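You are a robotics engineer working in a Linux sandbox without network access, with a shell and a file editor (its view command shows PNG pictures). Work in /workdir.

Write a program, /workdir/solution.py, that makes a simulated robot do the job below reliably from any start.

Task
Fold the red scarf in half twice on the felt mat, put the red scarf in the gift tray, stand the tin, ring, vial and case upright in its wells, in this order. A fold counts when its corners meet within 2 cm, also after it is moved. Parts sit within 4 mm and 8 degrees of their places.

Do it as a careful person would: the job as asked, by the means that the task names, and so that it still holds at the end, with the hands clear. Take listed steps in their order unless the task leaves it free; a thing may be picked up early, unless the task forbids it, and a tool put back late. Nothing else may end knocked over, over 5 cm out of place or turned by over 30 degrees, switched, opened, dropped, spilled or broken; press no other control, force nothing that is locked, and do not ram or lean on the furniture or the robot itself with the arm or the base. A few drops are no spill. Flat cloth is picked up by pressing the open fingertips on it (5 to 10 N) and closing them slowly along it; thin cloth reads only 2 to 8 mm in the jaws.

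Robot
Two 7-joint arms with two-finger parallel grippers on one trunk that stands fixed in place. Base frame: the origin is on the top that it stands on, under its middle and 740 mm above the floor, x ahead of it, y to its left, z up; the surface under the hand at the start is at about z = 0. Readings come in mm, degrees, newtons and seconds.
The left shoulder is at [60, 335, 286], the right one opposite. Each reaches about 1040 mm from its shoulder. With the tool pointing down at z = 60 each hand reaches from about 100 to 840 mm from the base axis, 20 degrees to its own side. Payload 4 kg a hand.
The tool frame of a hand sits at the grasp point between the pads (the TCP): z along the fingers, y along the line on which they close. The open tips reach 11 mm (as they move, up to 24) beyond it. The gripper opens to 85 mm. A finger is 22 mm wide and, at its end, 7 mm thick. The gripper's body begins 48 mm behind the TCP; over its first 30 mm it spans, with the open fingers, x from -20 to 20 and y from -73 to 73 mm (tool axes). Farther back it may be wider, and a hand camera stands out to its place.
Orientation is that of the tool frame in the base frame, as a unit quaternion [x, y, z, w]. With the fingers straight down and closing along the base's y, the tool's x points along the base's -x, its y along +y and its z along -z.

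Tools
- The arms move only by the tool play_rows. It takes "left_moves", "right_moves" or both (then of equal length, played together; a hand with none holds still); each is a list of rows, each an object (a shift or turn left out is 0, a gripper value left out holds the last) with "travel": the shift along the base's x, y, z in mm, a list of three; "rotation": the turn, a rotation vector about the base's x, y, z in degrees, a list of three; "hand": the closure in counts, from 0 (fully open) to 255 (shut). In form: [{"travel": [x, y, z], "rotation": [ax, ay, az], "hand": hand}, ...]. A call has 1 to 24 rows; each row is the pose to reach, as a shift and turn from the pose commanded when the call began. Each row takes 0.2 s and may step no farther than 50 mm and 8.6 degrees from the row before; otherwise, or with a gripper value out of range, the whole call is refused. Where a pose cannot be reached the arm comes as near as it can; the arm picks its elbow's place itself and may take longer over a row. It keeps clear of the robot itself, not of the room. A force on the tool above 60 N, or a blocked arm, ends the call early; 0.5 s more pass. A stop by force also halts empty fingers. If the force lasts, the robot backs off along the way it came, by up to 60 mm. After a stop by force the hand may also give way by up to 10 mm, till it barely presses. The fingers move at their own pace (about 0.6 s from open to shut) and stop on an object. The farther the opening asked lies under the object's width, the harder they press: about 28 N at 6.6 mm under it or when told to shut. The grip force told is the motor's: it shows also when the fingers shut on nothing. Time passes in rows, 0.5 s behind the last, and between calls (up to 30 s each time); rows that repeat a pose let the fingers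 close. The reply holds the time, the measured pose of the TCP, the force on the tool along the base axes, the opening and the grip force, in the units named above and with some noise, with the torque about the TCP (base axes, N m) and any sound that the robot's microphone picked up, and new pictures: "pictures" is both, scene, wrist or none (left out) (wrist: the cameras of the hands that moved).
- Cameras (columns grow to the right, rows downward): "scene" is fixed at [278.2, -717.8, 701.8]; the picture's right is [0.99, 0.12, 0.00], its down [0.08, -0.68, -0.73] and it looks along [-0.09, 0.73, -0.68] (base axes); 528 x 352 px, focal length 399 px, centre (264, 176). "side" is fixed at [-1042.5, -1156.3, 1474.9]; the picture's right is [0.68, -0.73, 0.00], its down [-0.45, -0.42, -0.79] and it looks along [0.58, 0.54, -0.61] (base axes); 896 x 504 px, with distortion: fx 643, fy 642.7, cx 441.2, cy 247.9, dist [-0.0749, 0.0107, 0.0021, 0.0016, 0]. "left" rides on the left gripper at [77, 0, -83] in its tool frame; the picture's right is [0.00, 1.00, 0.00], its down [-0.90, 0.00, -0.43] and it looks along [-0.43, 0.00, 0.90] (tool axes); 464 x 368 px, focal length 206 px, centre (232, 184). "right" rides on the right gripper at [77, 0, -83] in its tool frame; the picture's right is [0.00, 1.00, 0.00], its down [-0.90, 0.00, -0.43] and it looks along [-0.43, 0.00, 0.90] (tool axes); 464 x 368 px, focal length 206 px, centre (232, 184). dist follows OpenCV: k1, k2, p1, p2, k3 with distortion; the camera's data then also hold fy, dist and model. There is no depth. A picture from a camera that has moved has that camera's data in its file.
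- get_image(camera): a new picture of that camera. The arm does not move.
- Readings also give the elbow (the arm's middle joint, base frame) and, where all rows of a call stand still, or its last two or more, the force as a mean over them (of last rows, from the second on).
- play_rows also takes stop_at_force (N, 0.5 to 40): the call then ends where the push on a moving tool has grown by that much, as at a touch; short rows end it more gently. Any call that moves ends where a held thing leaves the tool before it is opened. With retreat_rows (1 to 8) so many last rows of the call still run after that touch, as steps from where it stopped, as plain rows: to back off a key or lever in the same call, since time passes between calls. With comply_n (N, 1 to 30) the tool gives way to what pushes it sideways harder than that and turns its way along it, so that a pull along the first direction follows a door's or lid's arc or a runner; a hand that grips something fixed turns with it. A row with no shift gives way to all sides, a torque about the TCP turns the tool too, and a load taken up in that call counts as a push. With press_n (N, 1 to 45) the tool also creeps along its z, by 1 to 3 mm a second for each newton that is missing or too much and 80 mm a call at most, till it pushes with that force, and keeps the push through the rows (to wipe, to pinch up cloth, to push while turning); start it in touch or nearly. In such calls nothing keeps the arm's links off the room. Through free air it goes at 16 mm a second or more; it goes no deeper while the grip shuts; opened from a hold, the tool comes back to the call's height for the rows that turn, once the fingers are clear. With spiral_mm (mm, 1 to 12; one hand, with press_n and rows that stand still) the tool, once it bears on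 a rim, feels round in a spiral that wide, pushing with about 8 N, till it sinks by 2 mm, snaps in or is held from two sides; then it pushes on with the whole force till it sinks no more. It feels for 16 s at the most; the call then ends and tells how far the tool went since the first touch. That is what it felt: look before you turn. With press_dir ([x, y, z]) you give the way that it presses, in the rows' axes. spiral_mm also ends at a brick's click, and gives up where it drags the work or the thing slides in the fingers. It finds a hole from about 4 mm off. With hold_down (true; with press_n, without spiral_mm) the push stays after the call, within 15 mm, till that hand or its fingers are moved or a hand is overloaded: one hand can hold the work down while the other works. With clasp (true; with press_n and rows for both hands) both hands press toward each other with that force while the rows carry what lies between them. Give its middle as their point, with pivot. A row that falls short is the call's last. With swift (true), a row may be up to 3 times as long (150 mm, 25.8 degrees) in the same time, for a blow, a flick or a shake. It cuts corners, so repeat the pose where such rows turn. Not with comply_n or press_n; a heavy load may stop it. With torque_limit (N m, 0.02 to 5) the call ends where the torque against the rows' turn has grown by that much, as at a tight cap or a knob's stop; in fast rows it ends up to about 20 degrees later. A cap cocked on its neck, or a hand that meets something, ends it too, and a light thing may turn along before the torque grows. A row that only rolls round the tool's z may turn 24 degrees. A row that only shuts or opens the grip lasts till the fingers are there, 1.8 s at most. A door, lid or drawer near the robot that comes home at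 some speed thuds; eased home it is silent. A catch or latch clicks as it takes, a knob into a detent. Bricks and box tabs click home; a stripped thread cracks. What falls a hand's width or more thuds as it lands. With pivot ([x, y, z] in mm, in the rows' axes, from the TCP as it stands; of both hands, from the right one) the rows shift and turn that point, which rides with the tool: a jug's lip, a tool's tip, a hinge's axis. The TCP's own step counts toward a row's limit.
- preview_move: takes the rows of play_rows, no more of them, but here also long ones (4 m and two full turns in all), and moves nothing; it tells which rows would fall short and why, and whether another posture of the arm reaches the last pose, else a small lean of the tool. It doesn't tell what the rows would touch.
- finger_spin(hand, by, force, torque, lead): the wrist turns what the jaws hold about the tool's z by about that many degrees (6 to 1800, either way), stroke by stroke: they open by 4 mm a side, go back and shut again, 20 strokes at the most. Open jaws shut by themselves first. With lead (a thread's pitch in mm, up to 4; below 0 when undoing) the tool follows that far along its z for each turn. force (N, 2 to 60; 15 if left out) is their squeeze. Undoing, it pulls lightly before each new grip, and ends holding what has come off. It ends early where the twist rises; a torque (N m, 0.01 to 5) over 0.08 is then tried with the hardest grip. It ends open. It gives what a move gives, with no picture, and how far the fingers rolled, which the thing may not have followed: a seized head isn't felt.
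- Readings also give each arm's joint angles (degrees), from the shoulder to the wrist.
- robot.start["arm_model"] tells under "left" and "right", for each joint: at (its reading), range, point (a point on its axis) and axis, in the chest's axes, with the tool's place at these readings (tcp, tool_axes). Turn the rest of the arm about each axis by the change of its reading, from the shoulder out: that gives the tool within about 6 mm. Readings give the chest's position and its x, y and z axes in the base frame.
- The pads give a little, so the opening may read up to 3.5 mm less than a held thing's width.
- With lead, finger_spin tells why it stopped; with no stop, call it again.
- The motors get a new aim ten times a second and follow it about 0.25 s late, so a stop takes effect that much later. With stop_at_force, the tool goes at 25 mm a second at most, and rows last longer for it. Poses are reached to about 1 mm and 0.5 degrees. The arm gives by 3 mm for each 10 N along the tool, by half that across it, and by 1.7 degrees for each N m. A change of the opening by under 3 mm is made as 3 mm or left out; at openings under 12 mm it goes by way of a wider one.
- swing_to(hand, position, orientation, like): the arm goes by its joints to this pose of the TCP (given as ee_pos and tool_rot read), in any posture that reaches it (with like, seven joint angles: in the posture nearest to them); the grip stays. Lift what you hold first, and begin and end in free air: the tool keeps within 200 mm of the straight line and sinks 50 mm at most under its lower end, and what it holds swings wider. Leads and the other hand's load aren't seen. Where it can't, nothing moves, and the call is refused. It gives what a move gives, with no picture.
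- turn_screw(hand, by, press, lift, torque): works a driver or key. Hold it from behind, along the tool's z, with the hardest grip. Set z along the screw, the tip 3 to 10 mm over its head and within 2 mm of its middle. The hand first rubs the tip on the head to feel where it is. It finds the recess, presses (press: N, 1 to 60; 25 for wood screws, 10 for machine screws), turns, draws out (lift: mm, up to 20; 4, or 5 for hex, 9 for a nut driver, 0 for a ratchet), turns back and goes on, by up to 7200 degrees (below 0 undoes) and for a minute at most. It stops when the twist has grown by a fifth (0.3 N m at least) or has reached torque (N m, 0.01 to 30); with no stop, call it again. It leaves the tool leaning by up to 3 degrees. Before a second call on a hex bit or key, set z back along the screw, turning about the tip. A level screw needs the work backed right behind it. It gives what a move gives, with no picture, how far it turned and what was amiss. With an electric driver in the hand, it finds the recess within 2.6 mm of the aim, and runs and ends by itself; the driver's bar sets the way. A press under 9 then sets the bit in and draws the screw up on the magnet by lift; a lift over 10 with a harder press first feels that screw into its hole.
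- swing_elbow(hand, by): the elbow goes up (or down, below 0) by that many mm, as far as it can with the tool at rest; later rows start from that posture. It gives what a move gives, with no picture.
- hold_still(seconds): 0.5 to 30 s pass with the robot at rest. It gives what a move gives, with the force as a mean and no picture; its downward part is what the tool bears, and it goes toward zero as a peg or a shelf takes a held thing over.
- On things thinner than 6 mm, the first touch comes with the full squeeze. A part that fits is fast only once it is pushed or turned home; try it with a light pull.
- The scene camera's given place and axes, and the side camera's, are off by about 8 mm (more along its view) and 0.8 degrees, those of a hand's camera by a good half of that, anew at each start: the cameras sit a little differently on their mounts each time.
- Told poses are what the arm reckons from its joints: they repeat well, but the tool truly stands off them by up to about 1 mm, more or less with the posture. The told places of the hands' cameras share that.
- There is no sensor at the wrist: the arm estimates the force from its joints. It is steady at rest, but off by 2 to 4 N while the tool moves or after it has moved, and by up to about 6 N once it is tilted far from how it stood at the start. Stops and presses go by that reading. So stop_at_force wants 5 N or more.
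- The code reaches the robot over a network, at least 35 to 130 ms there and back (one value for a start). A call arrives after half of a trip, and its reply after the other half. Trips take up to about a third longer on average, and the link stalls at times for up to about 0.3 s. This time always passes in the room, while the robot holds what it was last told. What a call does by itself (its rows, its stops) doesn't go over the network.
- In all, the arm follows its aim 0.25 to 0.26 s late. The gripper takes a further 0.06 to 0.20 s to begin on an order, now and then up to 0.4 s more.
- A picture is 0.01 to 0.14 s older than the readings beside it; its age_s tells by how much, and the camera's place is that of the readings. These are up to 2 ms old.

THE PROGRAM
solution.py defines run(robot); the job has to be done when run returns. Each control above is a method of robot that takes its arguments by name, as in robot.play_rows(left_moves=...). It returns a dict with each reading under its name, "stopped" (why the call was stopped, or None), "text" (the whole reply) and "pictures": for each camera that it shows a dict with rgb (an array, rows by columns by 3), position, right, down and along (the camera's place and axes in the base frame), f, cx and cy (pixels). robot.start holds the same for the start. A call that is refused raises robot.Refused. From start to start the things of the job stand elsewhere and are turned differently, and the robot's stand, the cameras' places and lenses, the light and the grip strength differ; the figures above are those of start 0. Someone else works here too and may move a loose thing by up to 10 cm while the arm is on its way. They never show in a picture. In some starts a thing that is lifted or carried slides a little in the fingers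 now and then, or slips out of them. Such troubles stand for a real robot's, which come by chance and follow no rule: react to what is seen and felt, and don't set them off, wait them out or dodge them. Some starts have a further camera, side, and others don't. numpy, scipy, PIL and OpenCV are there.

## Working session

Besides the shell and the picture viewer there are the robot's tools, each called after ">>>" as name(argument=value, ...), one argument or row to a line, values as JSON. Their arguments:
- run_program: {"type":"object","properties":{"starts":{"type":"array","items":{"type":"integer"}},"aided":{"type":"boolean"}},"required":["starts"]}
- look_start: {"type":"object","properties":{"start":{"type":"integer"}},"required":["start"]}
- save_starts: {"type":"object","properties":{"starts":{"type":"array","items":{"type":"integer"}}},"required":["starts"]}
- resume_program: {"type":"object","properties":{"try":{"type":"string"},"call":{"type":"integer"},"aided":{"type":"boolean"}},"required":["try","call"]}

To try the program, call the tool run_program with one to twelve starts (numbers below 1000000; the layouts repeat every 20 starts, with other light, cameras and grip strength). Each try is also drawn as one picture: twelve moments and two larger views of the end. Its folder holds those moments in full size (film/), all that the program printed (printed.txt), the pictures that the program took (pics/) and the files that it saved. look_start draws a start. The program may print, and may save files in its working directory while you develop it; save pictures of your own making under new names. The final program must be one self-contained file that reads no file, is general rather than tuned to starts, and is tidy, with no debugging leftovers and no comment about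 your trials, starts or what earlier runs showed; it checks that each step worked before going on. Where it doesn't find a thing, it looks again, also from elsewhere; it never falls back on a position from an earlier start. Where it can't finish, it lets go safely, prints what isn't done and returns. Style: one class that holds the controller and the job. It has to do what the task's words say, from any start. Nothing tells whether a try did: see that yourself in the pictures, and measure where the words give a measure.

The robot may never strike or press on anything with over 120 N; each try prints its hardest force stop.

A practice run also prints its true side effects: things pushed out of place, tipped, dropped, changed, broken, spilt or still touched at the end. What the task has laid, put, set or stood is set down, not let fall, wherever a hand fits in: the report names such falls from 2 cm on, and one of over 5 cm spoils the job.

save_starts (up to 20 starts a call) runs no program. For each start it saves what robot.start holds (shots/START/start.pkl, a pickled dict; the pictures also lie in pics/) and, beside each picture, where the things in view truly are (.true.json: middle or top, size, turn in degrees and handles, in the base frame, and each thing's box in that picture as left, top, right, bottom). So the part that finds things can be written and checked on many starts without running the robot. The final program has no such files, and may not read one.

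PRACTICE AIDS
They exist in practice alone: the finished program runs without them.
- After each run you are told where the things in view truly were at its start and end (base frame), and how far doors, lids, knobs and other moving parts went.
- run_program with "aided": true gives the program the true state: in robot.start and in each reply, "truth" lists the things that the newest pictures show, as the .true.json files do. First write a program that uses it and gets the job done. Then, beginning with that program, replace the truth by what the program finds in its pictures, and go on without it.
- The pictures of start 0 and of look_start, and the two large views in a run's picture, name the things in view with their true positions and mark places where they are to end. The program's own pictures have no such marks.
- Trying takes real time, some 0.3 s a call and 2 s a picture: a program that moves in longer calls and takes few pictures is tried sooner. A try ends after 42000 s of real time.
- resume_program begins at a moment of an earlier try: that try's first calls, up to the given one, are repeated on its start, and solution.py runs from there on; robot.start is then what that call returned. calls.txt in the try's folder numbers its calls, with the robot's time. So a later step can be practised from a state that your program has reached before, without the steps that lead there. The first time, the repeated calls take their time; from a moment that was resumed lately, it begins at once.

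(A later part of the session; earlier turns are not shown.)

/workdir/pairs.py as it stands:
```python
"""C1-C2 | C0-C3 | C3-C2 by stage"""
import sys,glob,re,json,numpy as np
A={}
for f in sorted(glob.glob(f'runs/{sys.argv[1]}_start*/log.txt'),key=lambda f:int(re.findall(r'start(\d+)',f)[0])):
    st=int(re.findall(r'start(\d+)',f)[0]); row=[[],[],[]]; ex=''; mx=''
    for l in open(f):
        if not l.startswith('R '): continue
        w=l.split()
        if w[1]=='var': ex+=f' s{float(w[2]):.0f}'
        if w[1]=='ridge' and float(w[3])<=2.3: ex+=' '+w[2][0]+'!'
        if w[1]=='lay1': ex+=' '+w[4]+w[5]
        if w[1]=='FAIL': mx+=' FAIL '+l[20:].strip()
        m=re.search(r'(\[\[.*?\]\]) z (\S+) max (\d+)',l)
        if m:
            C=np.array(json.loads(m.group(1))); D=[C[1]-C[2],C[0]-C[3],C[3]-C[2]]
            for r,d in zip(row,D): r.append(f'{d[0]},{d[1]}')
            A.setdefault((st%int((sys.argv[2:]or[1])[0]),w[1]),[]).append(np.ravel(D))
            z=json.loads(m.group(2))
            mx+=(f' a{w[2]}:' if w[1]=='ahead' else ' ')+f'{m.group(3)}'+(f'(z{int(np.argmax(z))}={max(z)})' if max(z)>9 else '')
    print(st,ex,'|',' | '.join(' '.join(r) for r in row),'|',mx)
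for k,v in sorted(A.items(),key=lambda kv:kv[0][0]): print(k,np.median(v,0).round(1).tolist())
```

>>> run_program(
  starts=[392,393,394,395,396,397,398,399,400,404,406,409],
  aided=true,
)

```text
start 392: the program ran to its end; ended at 175 s after 86 calls; force stops 0; side effects: none; picture: runs/225_start392/film.png
truly, at the start (base frame, mm): red scarf middle [350.0, 3.0, 3.0], its own corners [[170.0, 183.0, 3.0], [170.0, -177.0, 3.0], [530.0, -177.0, 3.0], [530.0, 183.0, 3.0]], 100% lying open; felt mat top [410.0, 23.0, 3.0], turned 90.0 degrees; gift tray top [242.0, -388.0, 4.0], turned 90.0 degrees; hair pin tin middle [75.0, -614.0, 13.0], turned 163.0 degrees; wooden scarf ring middle [369.0, -690.0, 13.0], turned 30.0 degrees; glitter vial middle [468.0, -695.0, 21.0], turned -77.0 degrees; brooch case middle [290.0, -664.0, 15.0], turned -11.0 degrees; bare hair stick middle [182.0, -797.0, 22.0], turned -90.0 degrees; bare hair stick middle [182.0, -835.0, 22.0], turned -90.0 degrees; bare hair stick middle [182.0, -873.0, 22.0], turned -90.0 degrees; stick rest middle [160.0, -835.0, 11.0], turned -90.0 degrees; pearl bead middle [210.0, -980.0, 11.0], turned -90.0 degrees; pearl bead middle [160.0, -980.0, 11.0], turned -90.0 degrees; spacer bead middle [110.0, -980.0, 8.0], turned -90.0 degrees; bead tray middle [160.0, -1080.0, 5.0], turned -90.0 degrees; gift tray middle [242.0, -428.0, 15.0], turned -90.0 degrees
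truly, at the end (base frame, mm): red scarf middle [243.0, -383.0, 9.0], its own corners [[332.0, -469.0, 4.0], [322.0, -456.0, 4.0], [315.0, -467.0, 5.0], [329.0, -463.0, 4.0]], 21% lying open; felt mat top [410.0, 23.0, 3.0], turned 90.0 degrees; gift tray top [242.0, -387.0, 4.0], turned 90.0 degrees; hair pin tin middle [75.0, -614.0, 13.0], turned 163.0 degrees; wooden scarf ring middle [369.0, -690.0, 13.0], turned 30.0 degrees; glitter vial middle [468.0, -695.0, 21.0], turned -77.0 degrees; brooch case middle [290.0, -664.0, 15.0], turned -11.0 degrees; gift tray middle [242.0, -427.0, 15.0], turned -90.0 degrees; small wicker basket middle [457.0, -438.0, 20.0], turned -92.0 degrees; folded teal t-shirt middle [295.0, 418.0, 31.0], turned -89.0 degrees; folded teal t-shirt middle [305.0, 422.0, 10.0], turned -91.0 degrees; bare hair stick middle [182.0, -797.0, 22.0], turned -90.0 degrees; bare hair stick middle [182.0, -835.0, 22.0], turned -90.0 degrees; stick rest middle [160.0, -835.0, 11.0], turned -90.0 degrees; teal t-shirt middle [598.0, 502.0, 40.0], its own corners (two of the hem, then the upper outer ends) [[519.0, 497.0, 9.0], [591.0, 506.0, 9.0], [647.0, 403.0, 9.0], [543.0, 579.0, 9.0]], the middle of its top edge [682.0, 479.0, 13.0], 20% lying open; wicker basket middle [595.0, 492.0, 45.0], turned -90.0 degrees

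start 393: the program ran to its end; ended at 185 s after 89 calls; force stops 0; side effects: none; picture: runs/225_start393/film.png
truly, at the start (base frame, mm): red scarf middle [400.0, 53.0, 3.0], its own corners [[220.0, 233.0, 3.0], [220.0, -127.0, 3.0], [580.0, -127.0, 3.0], [580.0, 233.0, 3.0]], 100% lying open; felt mat top [460.0, 73.0, 3.0], turned 90.0 degrees; gift tray top [292.0, -338.0, 4.0], turned 90.0 degrees; hair pin tin middle [490.0, -626.0, 13.0], turned -103.0 degrees; wooden scarf ring middle [248.0, -629.0, 13.0], turned 62.0 degrees; glitter vial middle [131.0, -597.0, 21.0], turned -55.0 degrees; brooch case middle [358.0, -616.0, 15.0], turned -176.0 degrees; bare hair stick middle [232.0, -785.0, 22.0], turned -90.0 degrees; bare hair stick middle [232.0, -747.0, 22.0], turned -90.0 degrees; bare hair stick middle [232.0, -823.0, 22.0], turned -90.0 degrees; stick rest middle [210.0, -785.0, 11.0], turned -90.0 degrees; pearl bead middle [210.0, -930.0, 11.0], turned -90.0 degrees; pearl bead middle [260.0, -930.0, 11.0], turned -90.0 degrees; spacer bead middle [160.0, -930.0, 8.0], turned -90.0 degrees; bead tray middle [210.0, -1030.0, 5.0], turned -90.0 degrees
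truly, at the end (base frame, mm): red scarf middle [291.0, -330.0, 9.0], its own corners [[379.0, -410.0, 6.0], [374.0, -410.0, 4.0], [373.0, -415.0, 5.0], [375.0, -406.0, 5.0]], 21% lying open; felt mat top [460.0, 73.0, 3.0], turned 90.0 degrees; gift tray top [292.0, -338.0, 4.0], turned 90.0 degrees; hair pin tin middle [490.0, -626.0, 13.0], turned -103.0 degrees; wooden scarf ring middle [248.0, -629.0, 13.0], turned 62.0 degrees; glitter vial middle [131.0, -597.0, 21.0], turned -55.0 degrees; brooch case middle [358.0, -616.0, 15.0], turned -176.0 degrees; gift tray middle [292.0, -378.0, 15.0], turned -90.0 degrees; small wicker basket middle [560.0, -394.0, 20.0], turned -97.0 degrees; folded teal t-shirt middle [345.0, 468.0, 31.0], turned -89.0 degrees; folded teal t-shirt middle [355.0, 472.0, 10.0], turned -91.0 degrees; bare hair stick middle [232.0, -747.0, 22.0], turned -90.0 degrees; bare hair stick middle [232.0, -785.0, 22.0], turned -90.0 degrees; stick rest middle [210.0, -785.0, 11.0], turned -90.0 degrees

start 394: the program ran to its end; ended at 188 s after 89 calls; force stops 0; side effects: none; picture: runs/225_start394/film.png
truly, at the start (base frame, mm): red scarf middle [400.0, 53.0, 3.0], its own corners [[220.0, 233.0, 3.0], [220.0, -127.0, 3.0], [580.0, -127.0, 3.0], [580.0, 233.0, 3.0]], 100% lying open; felt mat top [460.0, 73.0, 3.0], turned 90.0 degrees; gift tray top [292.0, -338.0, 4.0], turned 90.0 degrees; hair pin tin middle [150.0, -597.0, 13.0], turned -50.0 degrees; wooden scarf ring middle [526.0, -609.0, 13.0], turned 136.0 degrees; glitter vial middle [460.0, -618.0, 21.0], turned 139.0 degrees; brooch case middle [388.0, -598.0, 15.0], turned -114.0 degrees; bare hair stick middle [232.0, -747.0, 22.0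], turned -90.0 degrees; gift tray middle [292.0, -378.0, 15.0], turned -90.0 degrees; small wicker basket middle [496.0, -387.0, 20.0], turned -90.0 degrees; bare hair stick middle [232.0, -785.0, 22.0], turned -90.0 degrees; stick rest middle [210.0, -785.0, 11.0], turned -90.0 degrees; bare hair stick middle [232.0, -823.0, 22.0], turned -90.0 degrees
truly, at the end (base frame, mm): red scarf middle [296.0, -331.0, 10.0], its own corners [[388.0, -414.0, 5.0], [367.0, -410.0, 4.0], [370.0, -416.0, 5.0], [380.0, -407.0, 5.0]], 21% lying open; felt mat top [460.0, 73.0, 3.0], turned 90.0 degrees; gift tray top [292.0, -338.0, 4.0], turned 90.0 degrees; hair pin tin middle [150.0, -597.0, 13.0], turned -50.0 degrees; wooden scarf ring middle [526.0, -609.0, 13.0], turned 136.0 degrees; glitter vial middle [460.0, -618.0, 21.0], turned 139.0 degrees; brooch case middle [388.0, -598.0, 15.0], turned -114.0 degrees; gift tray middle [292.0, -378.0, 15.0], turned -90.0 degrees; small wicker basket middle [496.0, -387.0, 20.0], turned -90.0 degrees; folded teal t-shirt middle [345.0, 468.0, 31.0], turned -89.0 degrees; folded teal t-shirt middle [355.0, 472.0, 10.0], turned -91.0 degrees; bare hair stick middle [232.0, -747.0, 22.0], turned -90.0 degrees; bare hair stick middle [232.0, -785.0, 22.0], turned -90.0 degrees; stick rest middle [210.0, -785.0, 11.0], turned -90.0 degrees

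start 395: the program ran to its end; ended at 185 s after 89 calls; force stops 0; side effects: none; picture: runs/225_start395/film.png
truly, at the start (base frame, mm): red scarf middle [350.0, 3.0, 3.0], its own corners [[170.0, 183.0, 3.0], [170.0, -177.0, 3.0], [530.0, -177.0, 3.0], [530.0, 183.0, 3.0]], 100% lying open; felt mat top [410.0, 23.0, 3.0], turned 90.0 degrees; gift tray top [242.0, -388.0, 4.0], turned 90.0 degrees; hair pin tin middle [44.0, -629.0, 13.0], turned 74.0 degrees; wooden scarf ring middle [260.0, -647.0, 13.0], turned -21.0 degrees; glitter vial middle [366.0, -710.0, 21.0], turned 144.0 degrees; brooch case middle [429.0, -690.0, 15.0], turned -3.0 degrees; bare hair stick middle [182.0, -797.0, 22.0], turned -90.0 degrees; bare hair stick middle [182.0, -835.0, 22.0], turned -90.0 degrees; bare hair stick middle [182.0, -873.0, 22.0], turned -90.0 degrees; stick rest middle [160.0, -835.0, 11.0], turned -90.0 degrees; pearl bead middle [210.0, -980.0, 11.0], turned -90.0 degrees; pearl bead middle [160.0, -980.0, 11.0], turned -90.0 degrees; spacer bead middle [110.0, -980.0, 8.0], turned -90.0 degrees; bead tray middle [160.0, -1080.0, 5.0], turned -90.0 degrees; gift tray middle [242.0, -428.0, 15.0], turned -90.0 degrees
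truly, at the end (base frame, mm): red scarf middle [242.0, -387.0, 8.0], its own corners [[328.0, -470.0, 6.0], [324.0, -470.0, 4.0], [314.0, -480.0, 5.0], [318.0, -475.0, 5.0]], 21% lying open; felt mat top [410.0, 23.0, 3.0], turned 90.0 degrees; gift tray top [242.0, -387.0, 4.0], turned 90.0 degrees; hair pin tin middle [44.0, -629.0, 13.0], turned 74.0 degrees; wooden scarf ring middle [260.0, -647.0, 13.0], turned -21.0 degrees; glitter vial middle [366.0, -710.0, 21.0], turned 144.0 degrees; brooch case middle [429.0, -690.0, 15.0], turned -3.0 degrees; gift tray middle [242.0, -427.0, 15.0], turned -90.0 degrees; small wicker basket middle [490.0, -453.0, 20.0], turned -93.0 degrees; folded teal t-shirt middle [295.0, 418.0, 31.0], turned -89.0 degrees; folded teal t-shirt middle [305.0, 422.0, 10.0], turned -91.0 degrees; bare hair stick middle [182.0, -797.0, 22.0], turned -90.0 degrees; bare hair stick middle [182.0, -835.0, 22.0], turned -90.0 degrees; stick rest middle [160.0, -835.0, 11.0], turned -90.0 degrees; teal t-shirt middle [598.0, 502.0, 40.0], its own corners (two of the hem, then the upper outer ends) [[519.0, 497.0, 9.0], [591.0, 506.0, 9.0], [647.0, 403.0, 9.0], [543.0, 579.0, 9.0]], the middle of its top edge [682.0, 479.0, 13.0], 20% lying open; wicker basket middle [595.0, 492.0, 45.0], turned -90.0 degrees

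start 396: the program ran to its end; ended at 184 s after 89 calls; force stops 0; side effects: none; picture: runs/225_start396/film.png
truly, at the start (base frame, mm): red scarf middle [400.0, 303.0, 3.0], its own corners [[220.0, 483.0, 3.0], [220.0, 123.0, 3.0], [580.0, 123.0, 3.0], [580.0, 483.0, 3.0]], 100% lying open; felt mat top [460.0, 323.0, 3.0], turned 90.0 degrees; gift tray top [292.0, -87.0, 4.0], turned 90.0 degrees; hair pin tin middle [237.0, -346.0, 13.0], turned -85.0 degrees; wooden scarf ring middle [433.0, -378.0, 13.0], turned 1.0 degrees; glitter vial middle [605.0, -348.0, 21.0], turned -138.0 degrees; brooch case middle [329.0, -384.0, 15.0], turned 121.0 degrees; small wicker basket middle [496.0, -137.0, 20.0], turned -90.0 degrees; gift tray middle [292.0, -127.0, 15.0], turned -90.0 degrees; bare hair stick middle [232.0, -496.0, 22.0], turned -90.0 degrees; hair stick pattern card middle [619.0, -695.0, 133.0], turned -90.0 degrees; bare hair stick middle [232.0, -534.0, 22.0], turned -90.0 degrees; bare hair stick middle [232.0, -572.0, 22.0], turned -90.0 degrees; stick rest middle [210.0, -535.0, 11.0], turned -90.0 degrees
truly, at the end (base frame, mm): red scarf middle [291.0, -85.0, 9.0], its own corners [[369.0, -173.0, 8.0], [366.0, -169.0, 4.0], [365.0, -178.0, 4.0], [366.0, -171.0, 5.0]], 21% lying open; felt mat top [460.0, 323.0, 3.0], turned 90.0 degrees; gift tray top [292.0, -87.0, 4.0], turned 90.0 degrees; hair pin tin middle [237.0, -346.0, 13.0], turned -85.0 degrees; wooden scarf ring middle [433.0, -378.0, 13.0], turned 1.0 degrees; glitter vial middle [605.0, -348.0, 21.0], turned -138.0 degrees; brooch case middle [329.0, -384.0, 15.0], turned 121.0 degrees; gift tray middle [292.0, -127.0, 15.0], turned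 -90.0 degrees; small wicker basket middle [496.0, -137.0, 20.0], turned -90.0 degrees; bare hair stick middle [232.0, -496.0, 22.0], turned -90.0 degrees; folded teal t-shirt middle [345.0, 718.0, 31.0], turned -89.0 degrees; bare hair stick middle [232.0, -534.0, 22.0], turned -90.0 degrees; folded teal t-shirt middle [355.0, 722.0, 10.0], turned -91.0 degrees; stick rest middle [210.0, -535.0, 11.0], turned -90.0 degrees; bare hair stick middle [232.0, -572.0, 22.0], turned -90.0 degrees

start 397: the program ran to its end; ended at 184 s after 89 calls; force stops 0; side effects: none; picture: runs/225_start397/film.png
truly, at the start (base frame, mm): red scarf middle [400.0, 353.0, 3.0], its own corners [[220.0, 533.0, 3.0], [220.0, 173.0, 3.0], [580.0, 173.0, 3.0], [580.0, 533.0, 3.0]], 100% lying open; felt mat top [460.0, 373.0, 3.0], turned 90.0 degrees; gift tray top [292.0, -37.0, 4.0], turned 90.0 degrees; hair pin tin middle [339.0, -333.0, 13.0], turned 129.0 degrees; wooden scarf ring middle [109.0, -187.0, 13.0], turned 130.0 degrees; glitter vial middle [527.0, -282.0, 21.0], turned -107.0 degrees; brooch case middle [194.0, -327.0, 15.0], turned -143.0 degrees; small wicker basket middle [516.0, -85.0, 20.0], turned -87.0 degrees; gift tray middle [292.0, -77.0, 15.0], turned -90.0 degrees; bare hair stick middle [232.0, -446.0, 22.0], turned -90.0 degrees; bare hair stick middle [232.0, -484.0, 22.0], turned -90.0 degrees; stick rest middle [210.0, -485.0, 11.0], turned -90.0 degrees; bare hair stick middle [232.0, -522.0, 22.0], turned -90.0 degrees
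truly, at the end (base frame, mm): red scarf middle [289.0, -35.0, 8.0], its own corners [[368.0, -123.0, 5.0], [369.0, -118.0, 4.0], [367.0, -123.0, 5.0], [362.0, -124.0, 5.0]], 20% lying open; felt mat top [460.0, 373.0, 3.0], turned 90.0 degrees; gift tray top [292.0, -37.0, 4.0], turned 90.0 degrees; hair pin tin middle [339.0, -333.0, 13.0], turned 129.0 degrees; wooden scarf ring middle [109.0, -187.0, 13.0], turned 130.0 degrees; glitter vial middle [527.0, -282.0, 21.0], turned -107.0 degrees; brooch case middle [194.0, -327.0, 15.0], turned -143.0 degrees; gift tray middle [292.0, -77.0, 15.0], turned -90.0 degrees; small wicker basket middle [516.0, -85.0, 20.0], turned -87.0 degrees; bare hair stick middle [232.0, -446.0, 22.0], turned -90.0 degrees; folded teal t-shirt middle [345.0, 768.0, 31.0], turned -89.0 degrees; folded teal t-shirt middle [355.0, 772.0, 10.0], turned -91.0 degrees; bare hair stick middle [232.0, -484.0, 22.0], turned -90.0 degrees; stick rest middle [210.0, -485.0, 11.0], turned -90.0 degrees

start 398: the program ran to its end; ended at 185 s after 89 calls; force stops 0; side effects: none; picture: runs/225_start398/film.png
truly, at the start (base frame, mm): red scarf middle [350.0, 353.0, 3.0], its own corners [[170.0, 533.0, 3.0], [170.0, 173.0, 3.0], [530.0, 173.0, 3.0], [530.0, 533.0, 3.0]], 100% lying open; felt mat top [410.0, 373.0, 3.0], turned 90.0 degrees; gift tray top [242.0, -38.0, 4.0], turned 90.0 degrees; hair pin tin middle [373.0, -304.0, 13.0], turned -97.0 degrees; wooden scarf ring middle [189.0, -349.0, 13.0], turned 143.0 degrees; glitter vial middle [449.0, -348.0, 21.0], turned 24.0 degrees; brooch case middle [179.0, -275.0, 15.0], turned -66.0 degrees; small wicker basket middle [482.0, -86.0, 20.0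], turned -90.0 degrees; gift tray middle [242.0, -78.0, 15.0], turned -90.0 degrees; bare hair stick middle [182.0, -447.0, 22.0], turned -90.0 degrees; hair stick pattern card middle [569.0, -645.0, 133.0], turned -90.0 degrees; bare hair stick middle [182.0, -485.0, 22.0], turned -90.0 degrees; stick rest middle [160.0, -485.0, 11.0], turned -90.0 degrees; bare hair stick middle [182.0, -523.0, 22.0], turned -90.0 degrees
truly, at the end (base frame, mm): red scarf middle [238.0, -36.0, 8.0], its own corners [[316.0, -122.0, 6.0], [314.0, -123.0, 4.0], [309.0, -129.0, 5.0], [314.0, -121.0, 5.0]], 20% lying open; felt mat top [410.0, 373.0, 3.0], turned 90.0 degrees; gift tray top [242.0, -37.0, 4.0], turned 90.0 degrees; hair pin tin middle [373.0, -304.0, 13.0], turned -97.0 degrees; wooden scarf ring middle [189.0, -349.0, 13.0], turned 143.0 degrees; glitter vial middle [449.0, -348.0, 21.0], turned 24.0 degrees; brooch case middle [179.0, -275.0, 15.0], turned -66.0 degrees; gift tray middle [242.0, -77.0, 15.0], turned -90.0 degrees; small wicker basket middle [482.0, -86.0, 20.0], turned -90.0 degrees; bare hair stick middle [182.0, -447.0, 22.0], turned -90.0 degrees; folded teal t-shirt middle [295.0, 768.0, 31.0], turned -89.0 degrees; bare hair stick middle [182.0, -485.0, 22.0], turned -90.0 degrees; folded teal t-shirt middle [305.0, 772.0, 10.0], turned -91.0 degrees; stick rest middle [160.0, -485.0, 11.0], turned -90.0 degrees; bare hair stick middle [182.0, -523.0, 22.0], turned -90.0 degrees

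start 399: the program ran to its end; ended at 177 s after 89 calls; force stops 0; side effects: none; picture: runs/225_start399/film.png
truly, at the start (base frame, mm): red scarf middle [350.0, 3.0, 3.0], its own corners [[170.0, 183.0, 3.0], [170.0, -177.0, 3.0], [530.0, -177.0, 3.0], [530.0, 183.0, 3.0]], 100% lying open; felt mat top [410.0, 23.0, 3.0], turned 90.0 degrees; gift tray top [242.0, -387.0, 4.0], turned 90.0 degrees; hair pin tin middle [191.0, -636.0, 13.0], turned 131.0 degrees; wooden scarf ring middle [418.0, -670.0, 13.0], turned 155.0 degrees; glitter vial middle [38.0, -625.0, 21.0], turned -22.0 degrees; brooch case middle [319.0, -651.0, 15.0], turned -34.0 degrees; bare hair stick middle [182.0, -796.0, 22.0], turned -90.0 degrees; bare hair stick middle [182.0, -834.0, 22.0], turned -90.0 degrees; stick rest middle [160.0, -835.0, 11.0], turned -90.0 degrees; bare hair stick middle [182.0, -872.0, 22.0], turned -90.0 degrees; gift tray middle [242.0, -427.0, 15.0], turned -90.0 degrees; pearl bead middle [160.0, -980.0, 11.0], turned -90.0 degrees; pearl bead middle [210.0, -980.0, 11.0], turned -90.0 degrees; spacer bead middle [110.0, -980.0, 8.0], turned -90.0 degrees
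truly, at the end (base frame, mm): red scarf middle [242.0, -386.0, 9.0], its own corners [[322.0, -475.0, 6.0], [323.0, -468.0, 5.0], [312.0, -479.0, 5.0], [319.0, -472.0, 5.0]], 21% lying open; felt mat top [410.0, 23.0, 3.0], turned 90.0 degrees; gift tray top [242.0, -387.0, 4.0], turned 90.0 degrees; hair pin tin middle [191.0, -636.0, 13.0], turned 131.0 degrees; wooden scarf ring middle [418.0, -670.0, 13.0], turned 155.0 degrees; glitter vial middle [38.0, -625.0, 21.0], turned -22.0 degrees; brooch case middle [319.0, -651.0, 15.0], turned -34.0 degrees; gift tray middle [242.0, -427.0, 15.0], turned -90.0 degrees; small wicker basket middle [489.0, -452.0, 20.0], turned -83.0 degrees; folded teal t-shirt middle [295.0, 418.0, 31.0], turned -89.0 degrees; folded teal t-shirt middle [305.0, 422.0, 10.0], turned -91.0 degrees; bare hair stick middle [182.0, -796.0, 22.0], turned -90.0 degrees; bare hair stick middle [182.0, -834.0, 22.0], turned -90.0 degrees; stick rest middle [160.0, -835.0, 11.0], turned -90.0 degrees; teal t-shirt middle [598.0, 502.0, 40.0], its own corners (two of the hem, then the upper outer ends) [[519.0, 497.0, 9.0], [591.0, 506.0, 9.0], [647.0, 404.0, 9.0], [543.0, 579.0, 9.0]], the middle of its top edge [682.0, 480.0, 13.0], 20% lying open; wicker basket middle [595.0, 493.0, 45.0], turned -90.0 degrees

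start 400: the program ran to its end; ended at 187 s after 89 calls; force stops 0; side effects: none; picture: runs/225_start400/film.png
truly, at the start (base frame, mm): red scarf middle [400.0, 353.0, 3.0], its own corners [[220.0, 533.0, 3.0], [220.0, 173.0, 3.0], [580.0, 173.0, 3.0], [580.0, 533.0, 3.0]], 100% lying open; felt mat top [460.0, 373.0, 3.0], turned 90.0 degrees; gift tray top [292.0, -37.0, 4.0], turned 90.0 degrees; hair pin tin middle [81.0, -224.0, 13.0], turned -163.0 degrees; wooden scarf ring middle [187.0, -309.0, 13.0], turned 4.0 degrees; glitter vial middle [101.0, -143.0, 21.0], turned -26.0 degrees; brooch case middle [392.0, -306.0, 15.0], turned -133.0 degrees; small wicker basket middle [504.0, -78.0, 20.0], turned -91.0 degrees; gift tray middle [292.0, -77.0, 15.0], turned -90.0 degrees; bare hair stick middle [232.0, -446.0, 22.0], turned -90.0 degrees
truly, at the end (base frame, mm): red scarf middle [290.0, -34.0, 10.0], its own corners [[371.0, -119.0, 8.0], [374.0, -113.0, 4.0], [365.0, -127.0, 4.0], [370.0, -114.0, 7.0]], 21% lying open; felt mat top [460.0, 373.0, 3.0], turned 90.0 degrees; gift tray top [292.0, -37.0, 4.0], turned 90.0 degrees; hair pin tin middle [81.0, -224.0, 13.0], turned -163.0 degrees; wooden scarf ring middle [187.0, -309.0, 13.0], turned 4.0 degrees; glitter vial middle [101.0, -143.0, 21.0], turned -26.0 degrees; brooch case middle [392.0, -306.0, 15.0], turned -133.0 degrees; gift tray middle [292.0, -77.0, 15.0], turned -90.0 degrees; small wicker basket middle [504.0, -78.0, 20.0], turned -91.0 degrees; bare hair stick middle [232.0, -446.0, 22.0], turned -90.0 degrees; folded teal t-shirt middle [345.0, 768.0, 31.0], turned -89.0 degrees; folded teal t-shirt middle [355.0, 772.0, 10.0], turned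 -91.0 degrees; bare hair stick middle [232.0, -484.0, 22.0], turned -90.0 degrees; stick rest middle [210.0, -485.0, 11.0], turned -90.0 degrees

start 404: the program ran to its end; ended at 174 s after 89 calls; force stops 0; side effects: none; picture: runs/225_start404/film.png
truly, at the start (base frame, mm): red scarf middle [400.0, 53.0, 3.0], its own corners [[220.0, 233.0, 3.0], [220.0, -127.0, 3.0], [580.0, -127.0, 3.0], [580.0, 233.0, 3.0]], 100% lying open; felt mat top [460.0, 73.0, 3.0], turned 90.0 degrees; gift tray top [292.0, -337.0, 4.0], turned 90.0 degrees; hair pin tin middle [566.0, -609.0, 13.0], turned 148.0 degrees; wooden scarf ring middle [144.0, -638.0, 13.0], turned 179.0 degrees; glitter vial middle [202.0, -559.0, 21.0], turned -104.0 degrees; brooch case middle [487.0, -625.0, 15.0], turned 161.0 degrees; bare hair stick middle [232.0, -784.0, 22.0], turned -90.0 degrees; bare hair stick middle [232.0, -746.0, 22.0], turned -90.0 degrees; bare hair stick middle [232.0, -822.0, 22.0], turned -90.0 degrees; stick rest middle [210.0, -785.0, 11.0], turned -90.0 degrees; pearl bead middle [210.0, -930.0, 11.0], turned -90.0 degrees; pearl bead middle [260.0, -930.0, 11.0], turned -90.0 degrees; spacer bead middle [160.0, -930.0, 8.0], turned -90.0 degrees; bead tray middle [210.0, -1030.0, 5.0], turned -90.0 degrees; gift tray middle [292.0, -377.0, 15.0], turned -90.0 degrees
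truly, at the end (base frame, mm): red scarf middle [284.0, -335.0, 8.0], its own corners [[367.0, -418.0, 7.0], [364.0, -417.0, 4.0], [359.0, -424.0, 5.0], [361.0, -420.0, 5.0]], 20% lying open; felt mat top [460.0, 73.0, 3.0], turned 90.0 degrees; gift tray top [292.0, -337.0, 4.0], turned 90.0 degrees; hair pin tin middle [566.0, -609.0, 13.0], turned 148.0 degrees; wooden scarf ring middle [144.0, -638.0, 13.0], turned 179.0 degrees; glitter vial middle [202.0, -559.0, 21.0], turned -104.0 degrees; brooch case middle [487.0, -625.0, 15.0], turned 161.0 degrees; gift tray middle [292.0, -377.0, 15.0], turned -90.0 degrees; small wicker basket middle [498.0, -390.0, 20.0], turned -91.0 degrees; folded teal t-shirt middle [345.0, 468.0, 31.0], turned -89.0 degrees; folded teal t-shirt middle [355.0, 472.0, 10.0], turned -91.0 degrees; bare hair stick middle [232.0, -746.0, 22.0], turned -90.0 degrees; bare hair stick middle [232.0, -784.0, 22.0], turned -90.0 degrees; stick rest middle [210.0, -785.0, 11.0], turned -90.0 degrees

start 406: the program ran to its end; ended at 185 s after 91 calls; force stops 0; side effects: none; picture: runs/225_start406/film.png
truly, at the start (base frame, mm): red scarf middle [400.0, -47.0, 3.0], its own corners [[220.0, 133.0, 3.0], [220.0, -227.0, 3.0], [580.0, -227.0, 3.0], [580.0, 133.0, 3.0]], 100% lying open; felt mat top [460.0, -27.0, 3.0], turned 90.0 degrees; gift tray top [292.0, -437.0, 4.0], turned 90.0 degrees; hair pin tin middle [270.0, -767.0, 13.0], turned 86.0 degrees; wooden scarf ring middle [413.0, -722.0, 13.0], turned 141.0 degrees; glitter vial middle [91.0, -730.0, 21.0], turned -140.0 degrees; brooch case middle [123.0, -661.0, 15.0], turned 90.0 degrees; bare hair stick middle [232.0, -846.0, 22.0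], turned -90.0 degrees; bare hair stick middle [232.0, -884.0, 22.0], turned -90.0 degrees; stick rest middle [210.0, -885.0, 11.0], turned -90.0 degrees; bare hair stick middle [232.0, -922.0, 22.0], turned -90.0 degrees; gift tray middle [292.0, -477.0, 15.0], turned -90.0 degrees
truly, at the end (base frame, mm): red scarf middle [290.0, -430.0, 8.0], its own corners [[379.0, -508.0, 6.0], [376.0, -508.0, 4.0], [371.0, -516.0, 5.0], [367.0, -514.0, 5.0]], 21% lying open; felt mat top [460.0, -27.0, 3.0], turned 90.0 degrees; gift tray top [292.0, -437.0, 4.0], turned 90.0 degrees; hair pin tin middle [270.0, -767.0, 13.0], turned 86.0 degrees; wooden scarf ring middle [413.0, -722.0, 13.0], turned 141.0 degrees; glitter vial middle [91.0, -730.0, 21.0], turned -140.0 degrees; brooch case middle [123.0, -661.0, 15.0], turned 90.0 degrees; gift tray middle [292.0, -477.0, 15.0], turned -90.0 degrees; small wicker basket middle [496.0, -487.0, 20.0], turned -90.0 degrees; folded teal t-shirt middle [345.0, 368.0, 31.0], turned -89.0 degrees; folded teal t-shirt middle [355.0, 372.0, 10.0], turned -91.0 degrees; bare hair stick middle [232.0, -846.0, 22.0], turned -90.0 degrees; bare hair stick middle [232.0, -884.0, 22.0], turned -90.0 degrees; stick rest middle [210.0, -885.0, 11.0], turned -90.0 degrees

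start 409: the program ran to its end; ended at 182 s after 90 calls; force stops 0; side effects: none; picture: runs/225_start409/film.png
truly, at the start (base frame, mm): red scarf middle [350.0, -97.0, 3.0], its own corners [[170.0, 83.0, 3.0], [170.0, -277.0, 3.0], [530.0, -277.0, 3.0], [530.0, 83.0, 3.0]], 100% lying open; felt mat top [410.0, -77.0, 3.0], turned 90.0 degrees; gift tray top [242.0, -488.0, 4.0], turned 90.0 degrees; hair pin tin middle [11.0, -748.0, 13.0], turned 102.0 degrees; wooden scarf ring middle [230.0, -786.0, 13.0], turned 176.0 degrees; glitter vial middle [86.0, -677.0, 21.0], turned -39.0 degrees; brooch case middle [464.0, -746.0, 15.0], turned -91.0 degrees; gift tray middle [242.0, -528.0, 15.0], turned -90.0 degrees; bare hair stick middle [182.0, -897.0, 22.0], turned -90.0 degrees; bare hair stick middle [182.0, -935.0, 22.0], turned -90.0 degrees; stick rest middle [160.0, -935.0, 11.0], turned -90.0 degrees; folded teal t-shirt middle [295.0, 318.0, 31.0], turned -89.0 degrees; bare hair stick middle [182.0, -973.0, 22.0], turned -90.0 degrees; folded teal t-shirt middle [305.0, 322.0, 10.0], turned -91.0 degrees
truly, at the end (base frame, mm): red scarf middle [241.0, -480.0, 8.0], its own corners [[335.0, -554.0, 4.0], [316.0, -565.0, 4.0], [318.0, -569.0, 5.0], [327.0, -559.0, 4.0]], 21% lying open; gift tray top [242.0, -488.0, 4.0], turned 90.0 degrees; hair pin tin middle [11.0, -748.0, 13.0], turned 102.0 degrees; wooden scarf ring middle [230.0, -786.0, 13.0], turned 176.0 degrees; glitter vial middle [86.0, -677.0, 21.0], turned -39.0 degrees; brooch case middle [464.0, -746.0, 15.0], turned -91.0 degrees; gift tray middle [242.0, -528.0, 15.0], turned -90.0 degrees; small wicker basket middle [462.0, -536.0,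 20.0], turned -96.0 degrees; folded teal t-shirt middle [295.0, 318.0, 31.0], turned -89.0 degrees; folded teal t-shirt middle [305.0, 322.0, 10.0], turned -91.0 degrees; bare hair stick middle [182.0, -897.0, 22.0], turned -90.0 degrees; teal t-shirt middle [598.0, 402.0, 40.0], its own corners (two of the hem, then the upper outer ends) [[519.0, 397.0, 9.0], [591.0, 406.0, 9.0], [647.0, 303.0, 9.0], [543.0, 479.0, 9.0]], the middle of its top edge [682.0, 379.0, 13.0], 20% lying open; wicker basket middle [595.0, 392.0, 45.0], turned -90.0 degrees; bare hair stick middle [182.0, -935.0, 22.0], turned -90.0 degrees; stick rest middle [160.0, -935.0, 11.0], turned -90.0 degrees
```

```bash
cd /workdir; python3 pairs.py 225; python3 bias.py 225 | head -8; python3 geo.py 225 | head -12
```

```text
392  s24 [-9,3][0,3] | 3,4 2,4 2,5 -2,12 7,11 8,11 | -5,-8 1,-7 3,-7 -2,-7 3,-6 4,-6 | 13,2 12,3 14,1 18,3 13,4 14,4 |  a-4:13 14 19 24(z2=59) 16 17
393  s16 [-7,4][-1,4] | -1,4 -1,4 -1,4 0,3 -2,6 1,5 1,5 | -4,-7 -4,-7 0,-5 -1,-6 1,-4 4,-4 4,-4 | 12,15 9,12 9,12 5,12 -2,9 2,9 2,9 |  a4:19 a1:15 15 13 9(z2=51) 9 9
394  s17 [1,-4][-13,-4] | -10,-1 -10,-1 -8,0 -7,1 -5,6 -3,6 -3,6 | -4,-6 -4,-6 4,-4 2,-8 1,-5 8,-8 8,-7 | 6,1 4,-1 10,6 11,6 12,7 10,10 10,9 |  a-3:16 a-4:14 21 20 23(z1=54) 22 21
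395  s18 [-2,4][3,4] | 6,5 6,6 5,4 7,7 -1,10 9,10 10,10 | 6,0 6,-1 7,0 6,0 3,1 10,5 10,5 | 14,13 6,7 6,6 7,7 7,7 4,5 4,5 |  a9:23 a1:13 15 15 15(z2=61) 17 17
396  s24 [-2,2][-2,2] | -1,3 -1,4 -2,3 0,3 0,7 1,9 2,9 | -2,-6 -2,-6 2,-5 2,-5 12,-4 4,-3 2,-2 | 15,19 8,13 8,13 5,9 6,7 0,7 2,7 |  a7:24 a1:15 16 10 20(z0=67) 12(z0=14) 9
397  s28 [2,0][-3,1] | 2,2 0,3 1,2 0,2 0,6 2,5 2,5 | 10,3 12,3 11,3 5,1 12,2 6,1 6,1 | -2,-2 -6,-1 -2,-1 0,1 2,-2 -4,-1 -4,-1 |  a-1:11 a-2:12 11 5 18(z3=62) 9 9
398  s30 [-2,3][3,3] | 3,4 3,4 4,4 4,4 -9,6 4,6 5,6 | 5,-1 5,-2 5,-1 -1,-3 10,-4 2,-1 2,-1 | 20,22 8,13 8,12 7,11 -1,10 4,8 5,8 |  a13:33 a3:17 17 13 19(z0=65) 9 10
399  s22 [-2,0][-1,1] | -1,2 0,2 0,2 2,6 2,10 11,11 11,12 | -4,-6 -3,-6 0,-5 -1,-6 1,-6 2,-2 3,-4 | 10,8 8,6 8,6 6,8 2,10 7,7 7,8 |  a-2:13 a-4:10 9 9 15(z2=59) 16 16
400  s18 [-2,7][5,7] | 5,9 6,11 7,11 7,11 -10,14 9,14 9,14 | 4,-5 3,-5 4,-5 -1,-6 5,-7 2,-5 1,-5 | 16,22 9,17 10,17 7,15 3,12 4,13 5,13 |  a9:27 a3:19 20 17 25(z0=65) 17 17
404  s28 [-2,3][-1,2] | 2,3 2,4 2,3 1,4 -1,8 6,7 5,7 | 4,-1 4,0 7,1 5,1 1,0 6,2 6,2 | 9,11 4,6 3,6 3,5 8,6 2,4 2,4 |  a6:16 a2:9 12 10 12(z3=65) 10 10
406  s31 [-1,0][-2,0] | -1,1 0,1 -1,1 1,3 -9,6 5,8 5,8 | 8,2 8,3 9,3 10,4 2,4 12,6 12,6 | 5,6 0,0 -2,0 -3,0 0,1 -4,2 -4,2 |  a7:16 a2:9 10 11 15(z3=58) 13 13
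409  s32 [-1,-2][-10,-2] | -6,0 -6,0 -5,0 -5,0 -2,5 -2,4 -2,4 | 2,-1 2,-1 6,1 6,2 1,3 9,5 8,5 | 10,9 6,6 8,7 9,9 -1,8 9,10 9,10 |  a6:21 a2:15 21 23 17(z1=57) 23 23
(0, 'ahead') [0.0, 3.0, 3.0, -2.0, 8.0, 8.0]
(0, 'flip') [0.5, 3.0, 4.5, -2.5, 8.0, 6.0]
(0, 'lifted') [1.0, 3.5, 2.5, -4.0, 6.5, 7.5]
(0, 'hung') [-2.0, 6.5, 1.5, -4.0, 2.5, 7.0]
(0, 'laid') [4.5, 7.5, 5.0, -1.5, 4.0, 7.0]
(0, 'tray') [5.0, 7.5, 5.0, -1.5, 4.5, 7.5]
12 mean [[9.833333333333334, 5.666666666666667, 5.916666666666667], [4.416666666666667, 8.083333333333334, 4.083333333333333], [0.0, 0.0, 4.833333333333333], [4.333333333333333, 6.5, 5.0]]
sd [[5.3, 4.3, 1.3], [4.4, 3.0, 0.3], [0.0, 0.0, 0.4], [5.1, 3.7, 0.7]]
[ 8.5  9.2  9.2  9.9 10.2 13.5 16.3 16.6 17.2 18.1 21.4 22.7]
flip mean [[11.2, 5.2, 4.2], [0.3, 3.2, 3.0], [0.0, 0.0, 3.9], [6.5, 7.2, 4.0]] sd [[2.5, 4.4, 0.7], [4.0, 2.8, 0.0], [0.0, 0.0, 0.3], [4.3, 5.1, 0.4]]
0 [-6.2 -0.1  0.   0.   0.   0. ] 13.5 0 1
1 [-7.8 -4.4 -2.  -6.1  0.   0. ] 11.5 0 1
2 [-2.9 -3.1 -1.7 -5.8 -6.9 -1.2] 10.1 0 0
now 14.414446563342162 2 3
225_392 n1 hand-near [-139] y 15 top-hand [[151, -14]] lay [149, 163, 163, 158] far-near -7 pr [-8.  9.] top [10.5 -2. ] [14.5  1. ]
225_393 n2 hand-near [-140, -144] y 21 top-hand [[155, -5], [155, -8]] lay [154, 160, 161, 161] far-near -1 pr [-9. 21.] top [7.  8.5] [4. 7.]
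225_394 n2 hand-near [-142, -144] y 21 top-hand [[150, -15], [150, -17]] lay [163, 146, 159, 162] far-near 5 pr [-12.  14.] top [ 2. -4.] [14.  6.]
225_395 n2 hand-near [-143, -152] y 19 top-hand [[157, 0], [158, -8]] lay [160, 164, 161, 162] far-near -4 pr [-9. 23.] top [9.  6.5] [9.  7.5]
225_396 n2 hand-near [-140, -147] y 18 top-hand [[157, 3], [157, -4]] lay [157, 155, 157, 159] far-near 1 pr [-10.  24.] top [ 7. 10.] [2.  5.5]
225_397 n2 hand-near [-139, -141] y 26 top-hand [[142, -25], [142, -27]] lay [163, 145, 148, 161] far-near 14 pr [-10.  17.] top [0.  0.5] [-1.  -0.5]
225_398 n2 hand-near [-139, -150] y 18 top-hand [[158, 3], [158, -6]] lay [157, 154, 151, 159] far-near 4 pr [-7. 24.] top [10.5 12. ] [5.  7.5]
225_399 n2 hand-near [-140, -142] y 17 top-hand [[150, -11], [150, -12]] lay [158, 160, 161, 160] far-near -2 pr [-12.  15.] top [6.5 3. ] [8. 6.]
225_400 n2 hand-near [-134, -143] y 15 top-hand [[151, 7], [151, -1]] lay [152, 160, 155, 154] far-near -6 pr [-7. 25.] top [10.5 14.5] [ 5.  10.5]
225_404 n2 hand-near [-140, -146] y 27 top-hand [[154, -12], [154, -17]] lay [162, 147, 148, 164] far-near 13 pr [-8. 22.] top [6. 6.] [5. 5.]
225_406 n2 hand-near [-144, -151] y 19 top-hand [[157, -3], [158, -9]] lay [162, 162, 164, 163] far-near -1 pr [-8. 21.] top [4.  1.5] [2. 5.]
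225_409 n2 hand-near [-146, -150] y 23 top-hand [[157, -7], [157, -11]] lay [164, 147, 157, 165] far-near 8 pr [-9. 24.] top [7.  5.5] [13.5 12.5]
```

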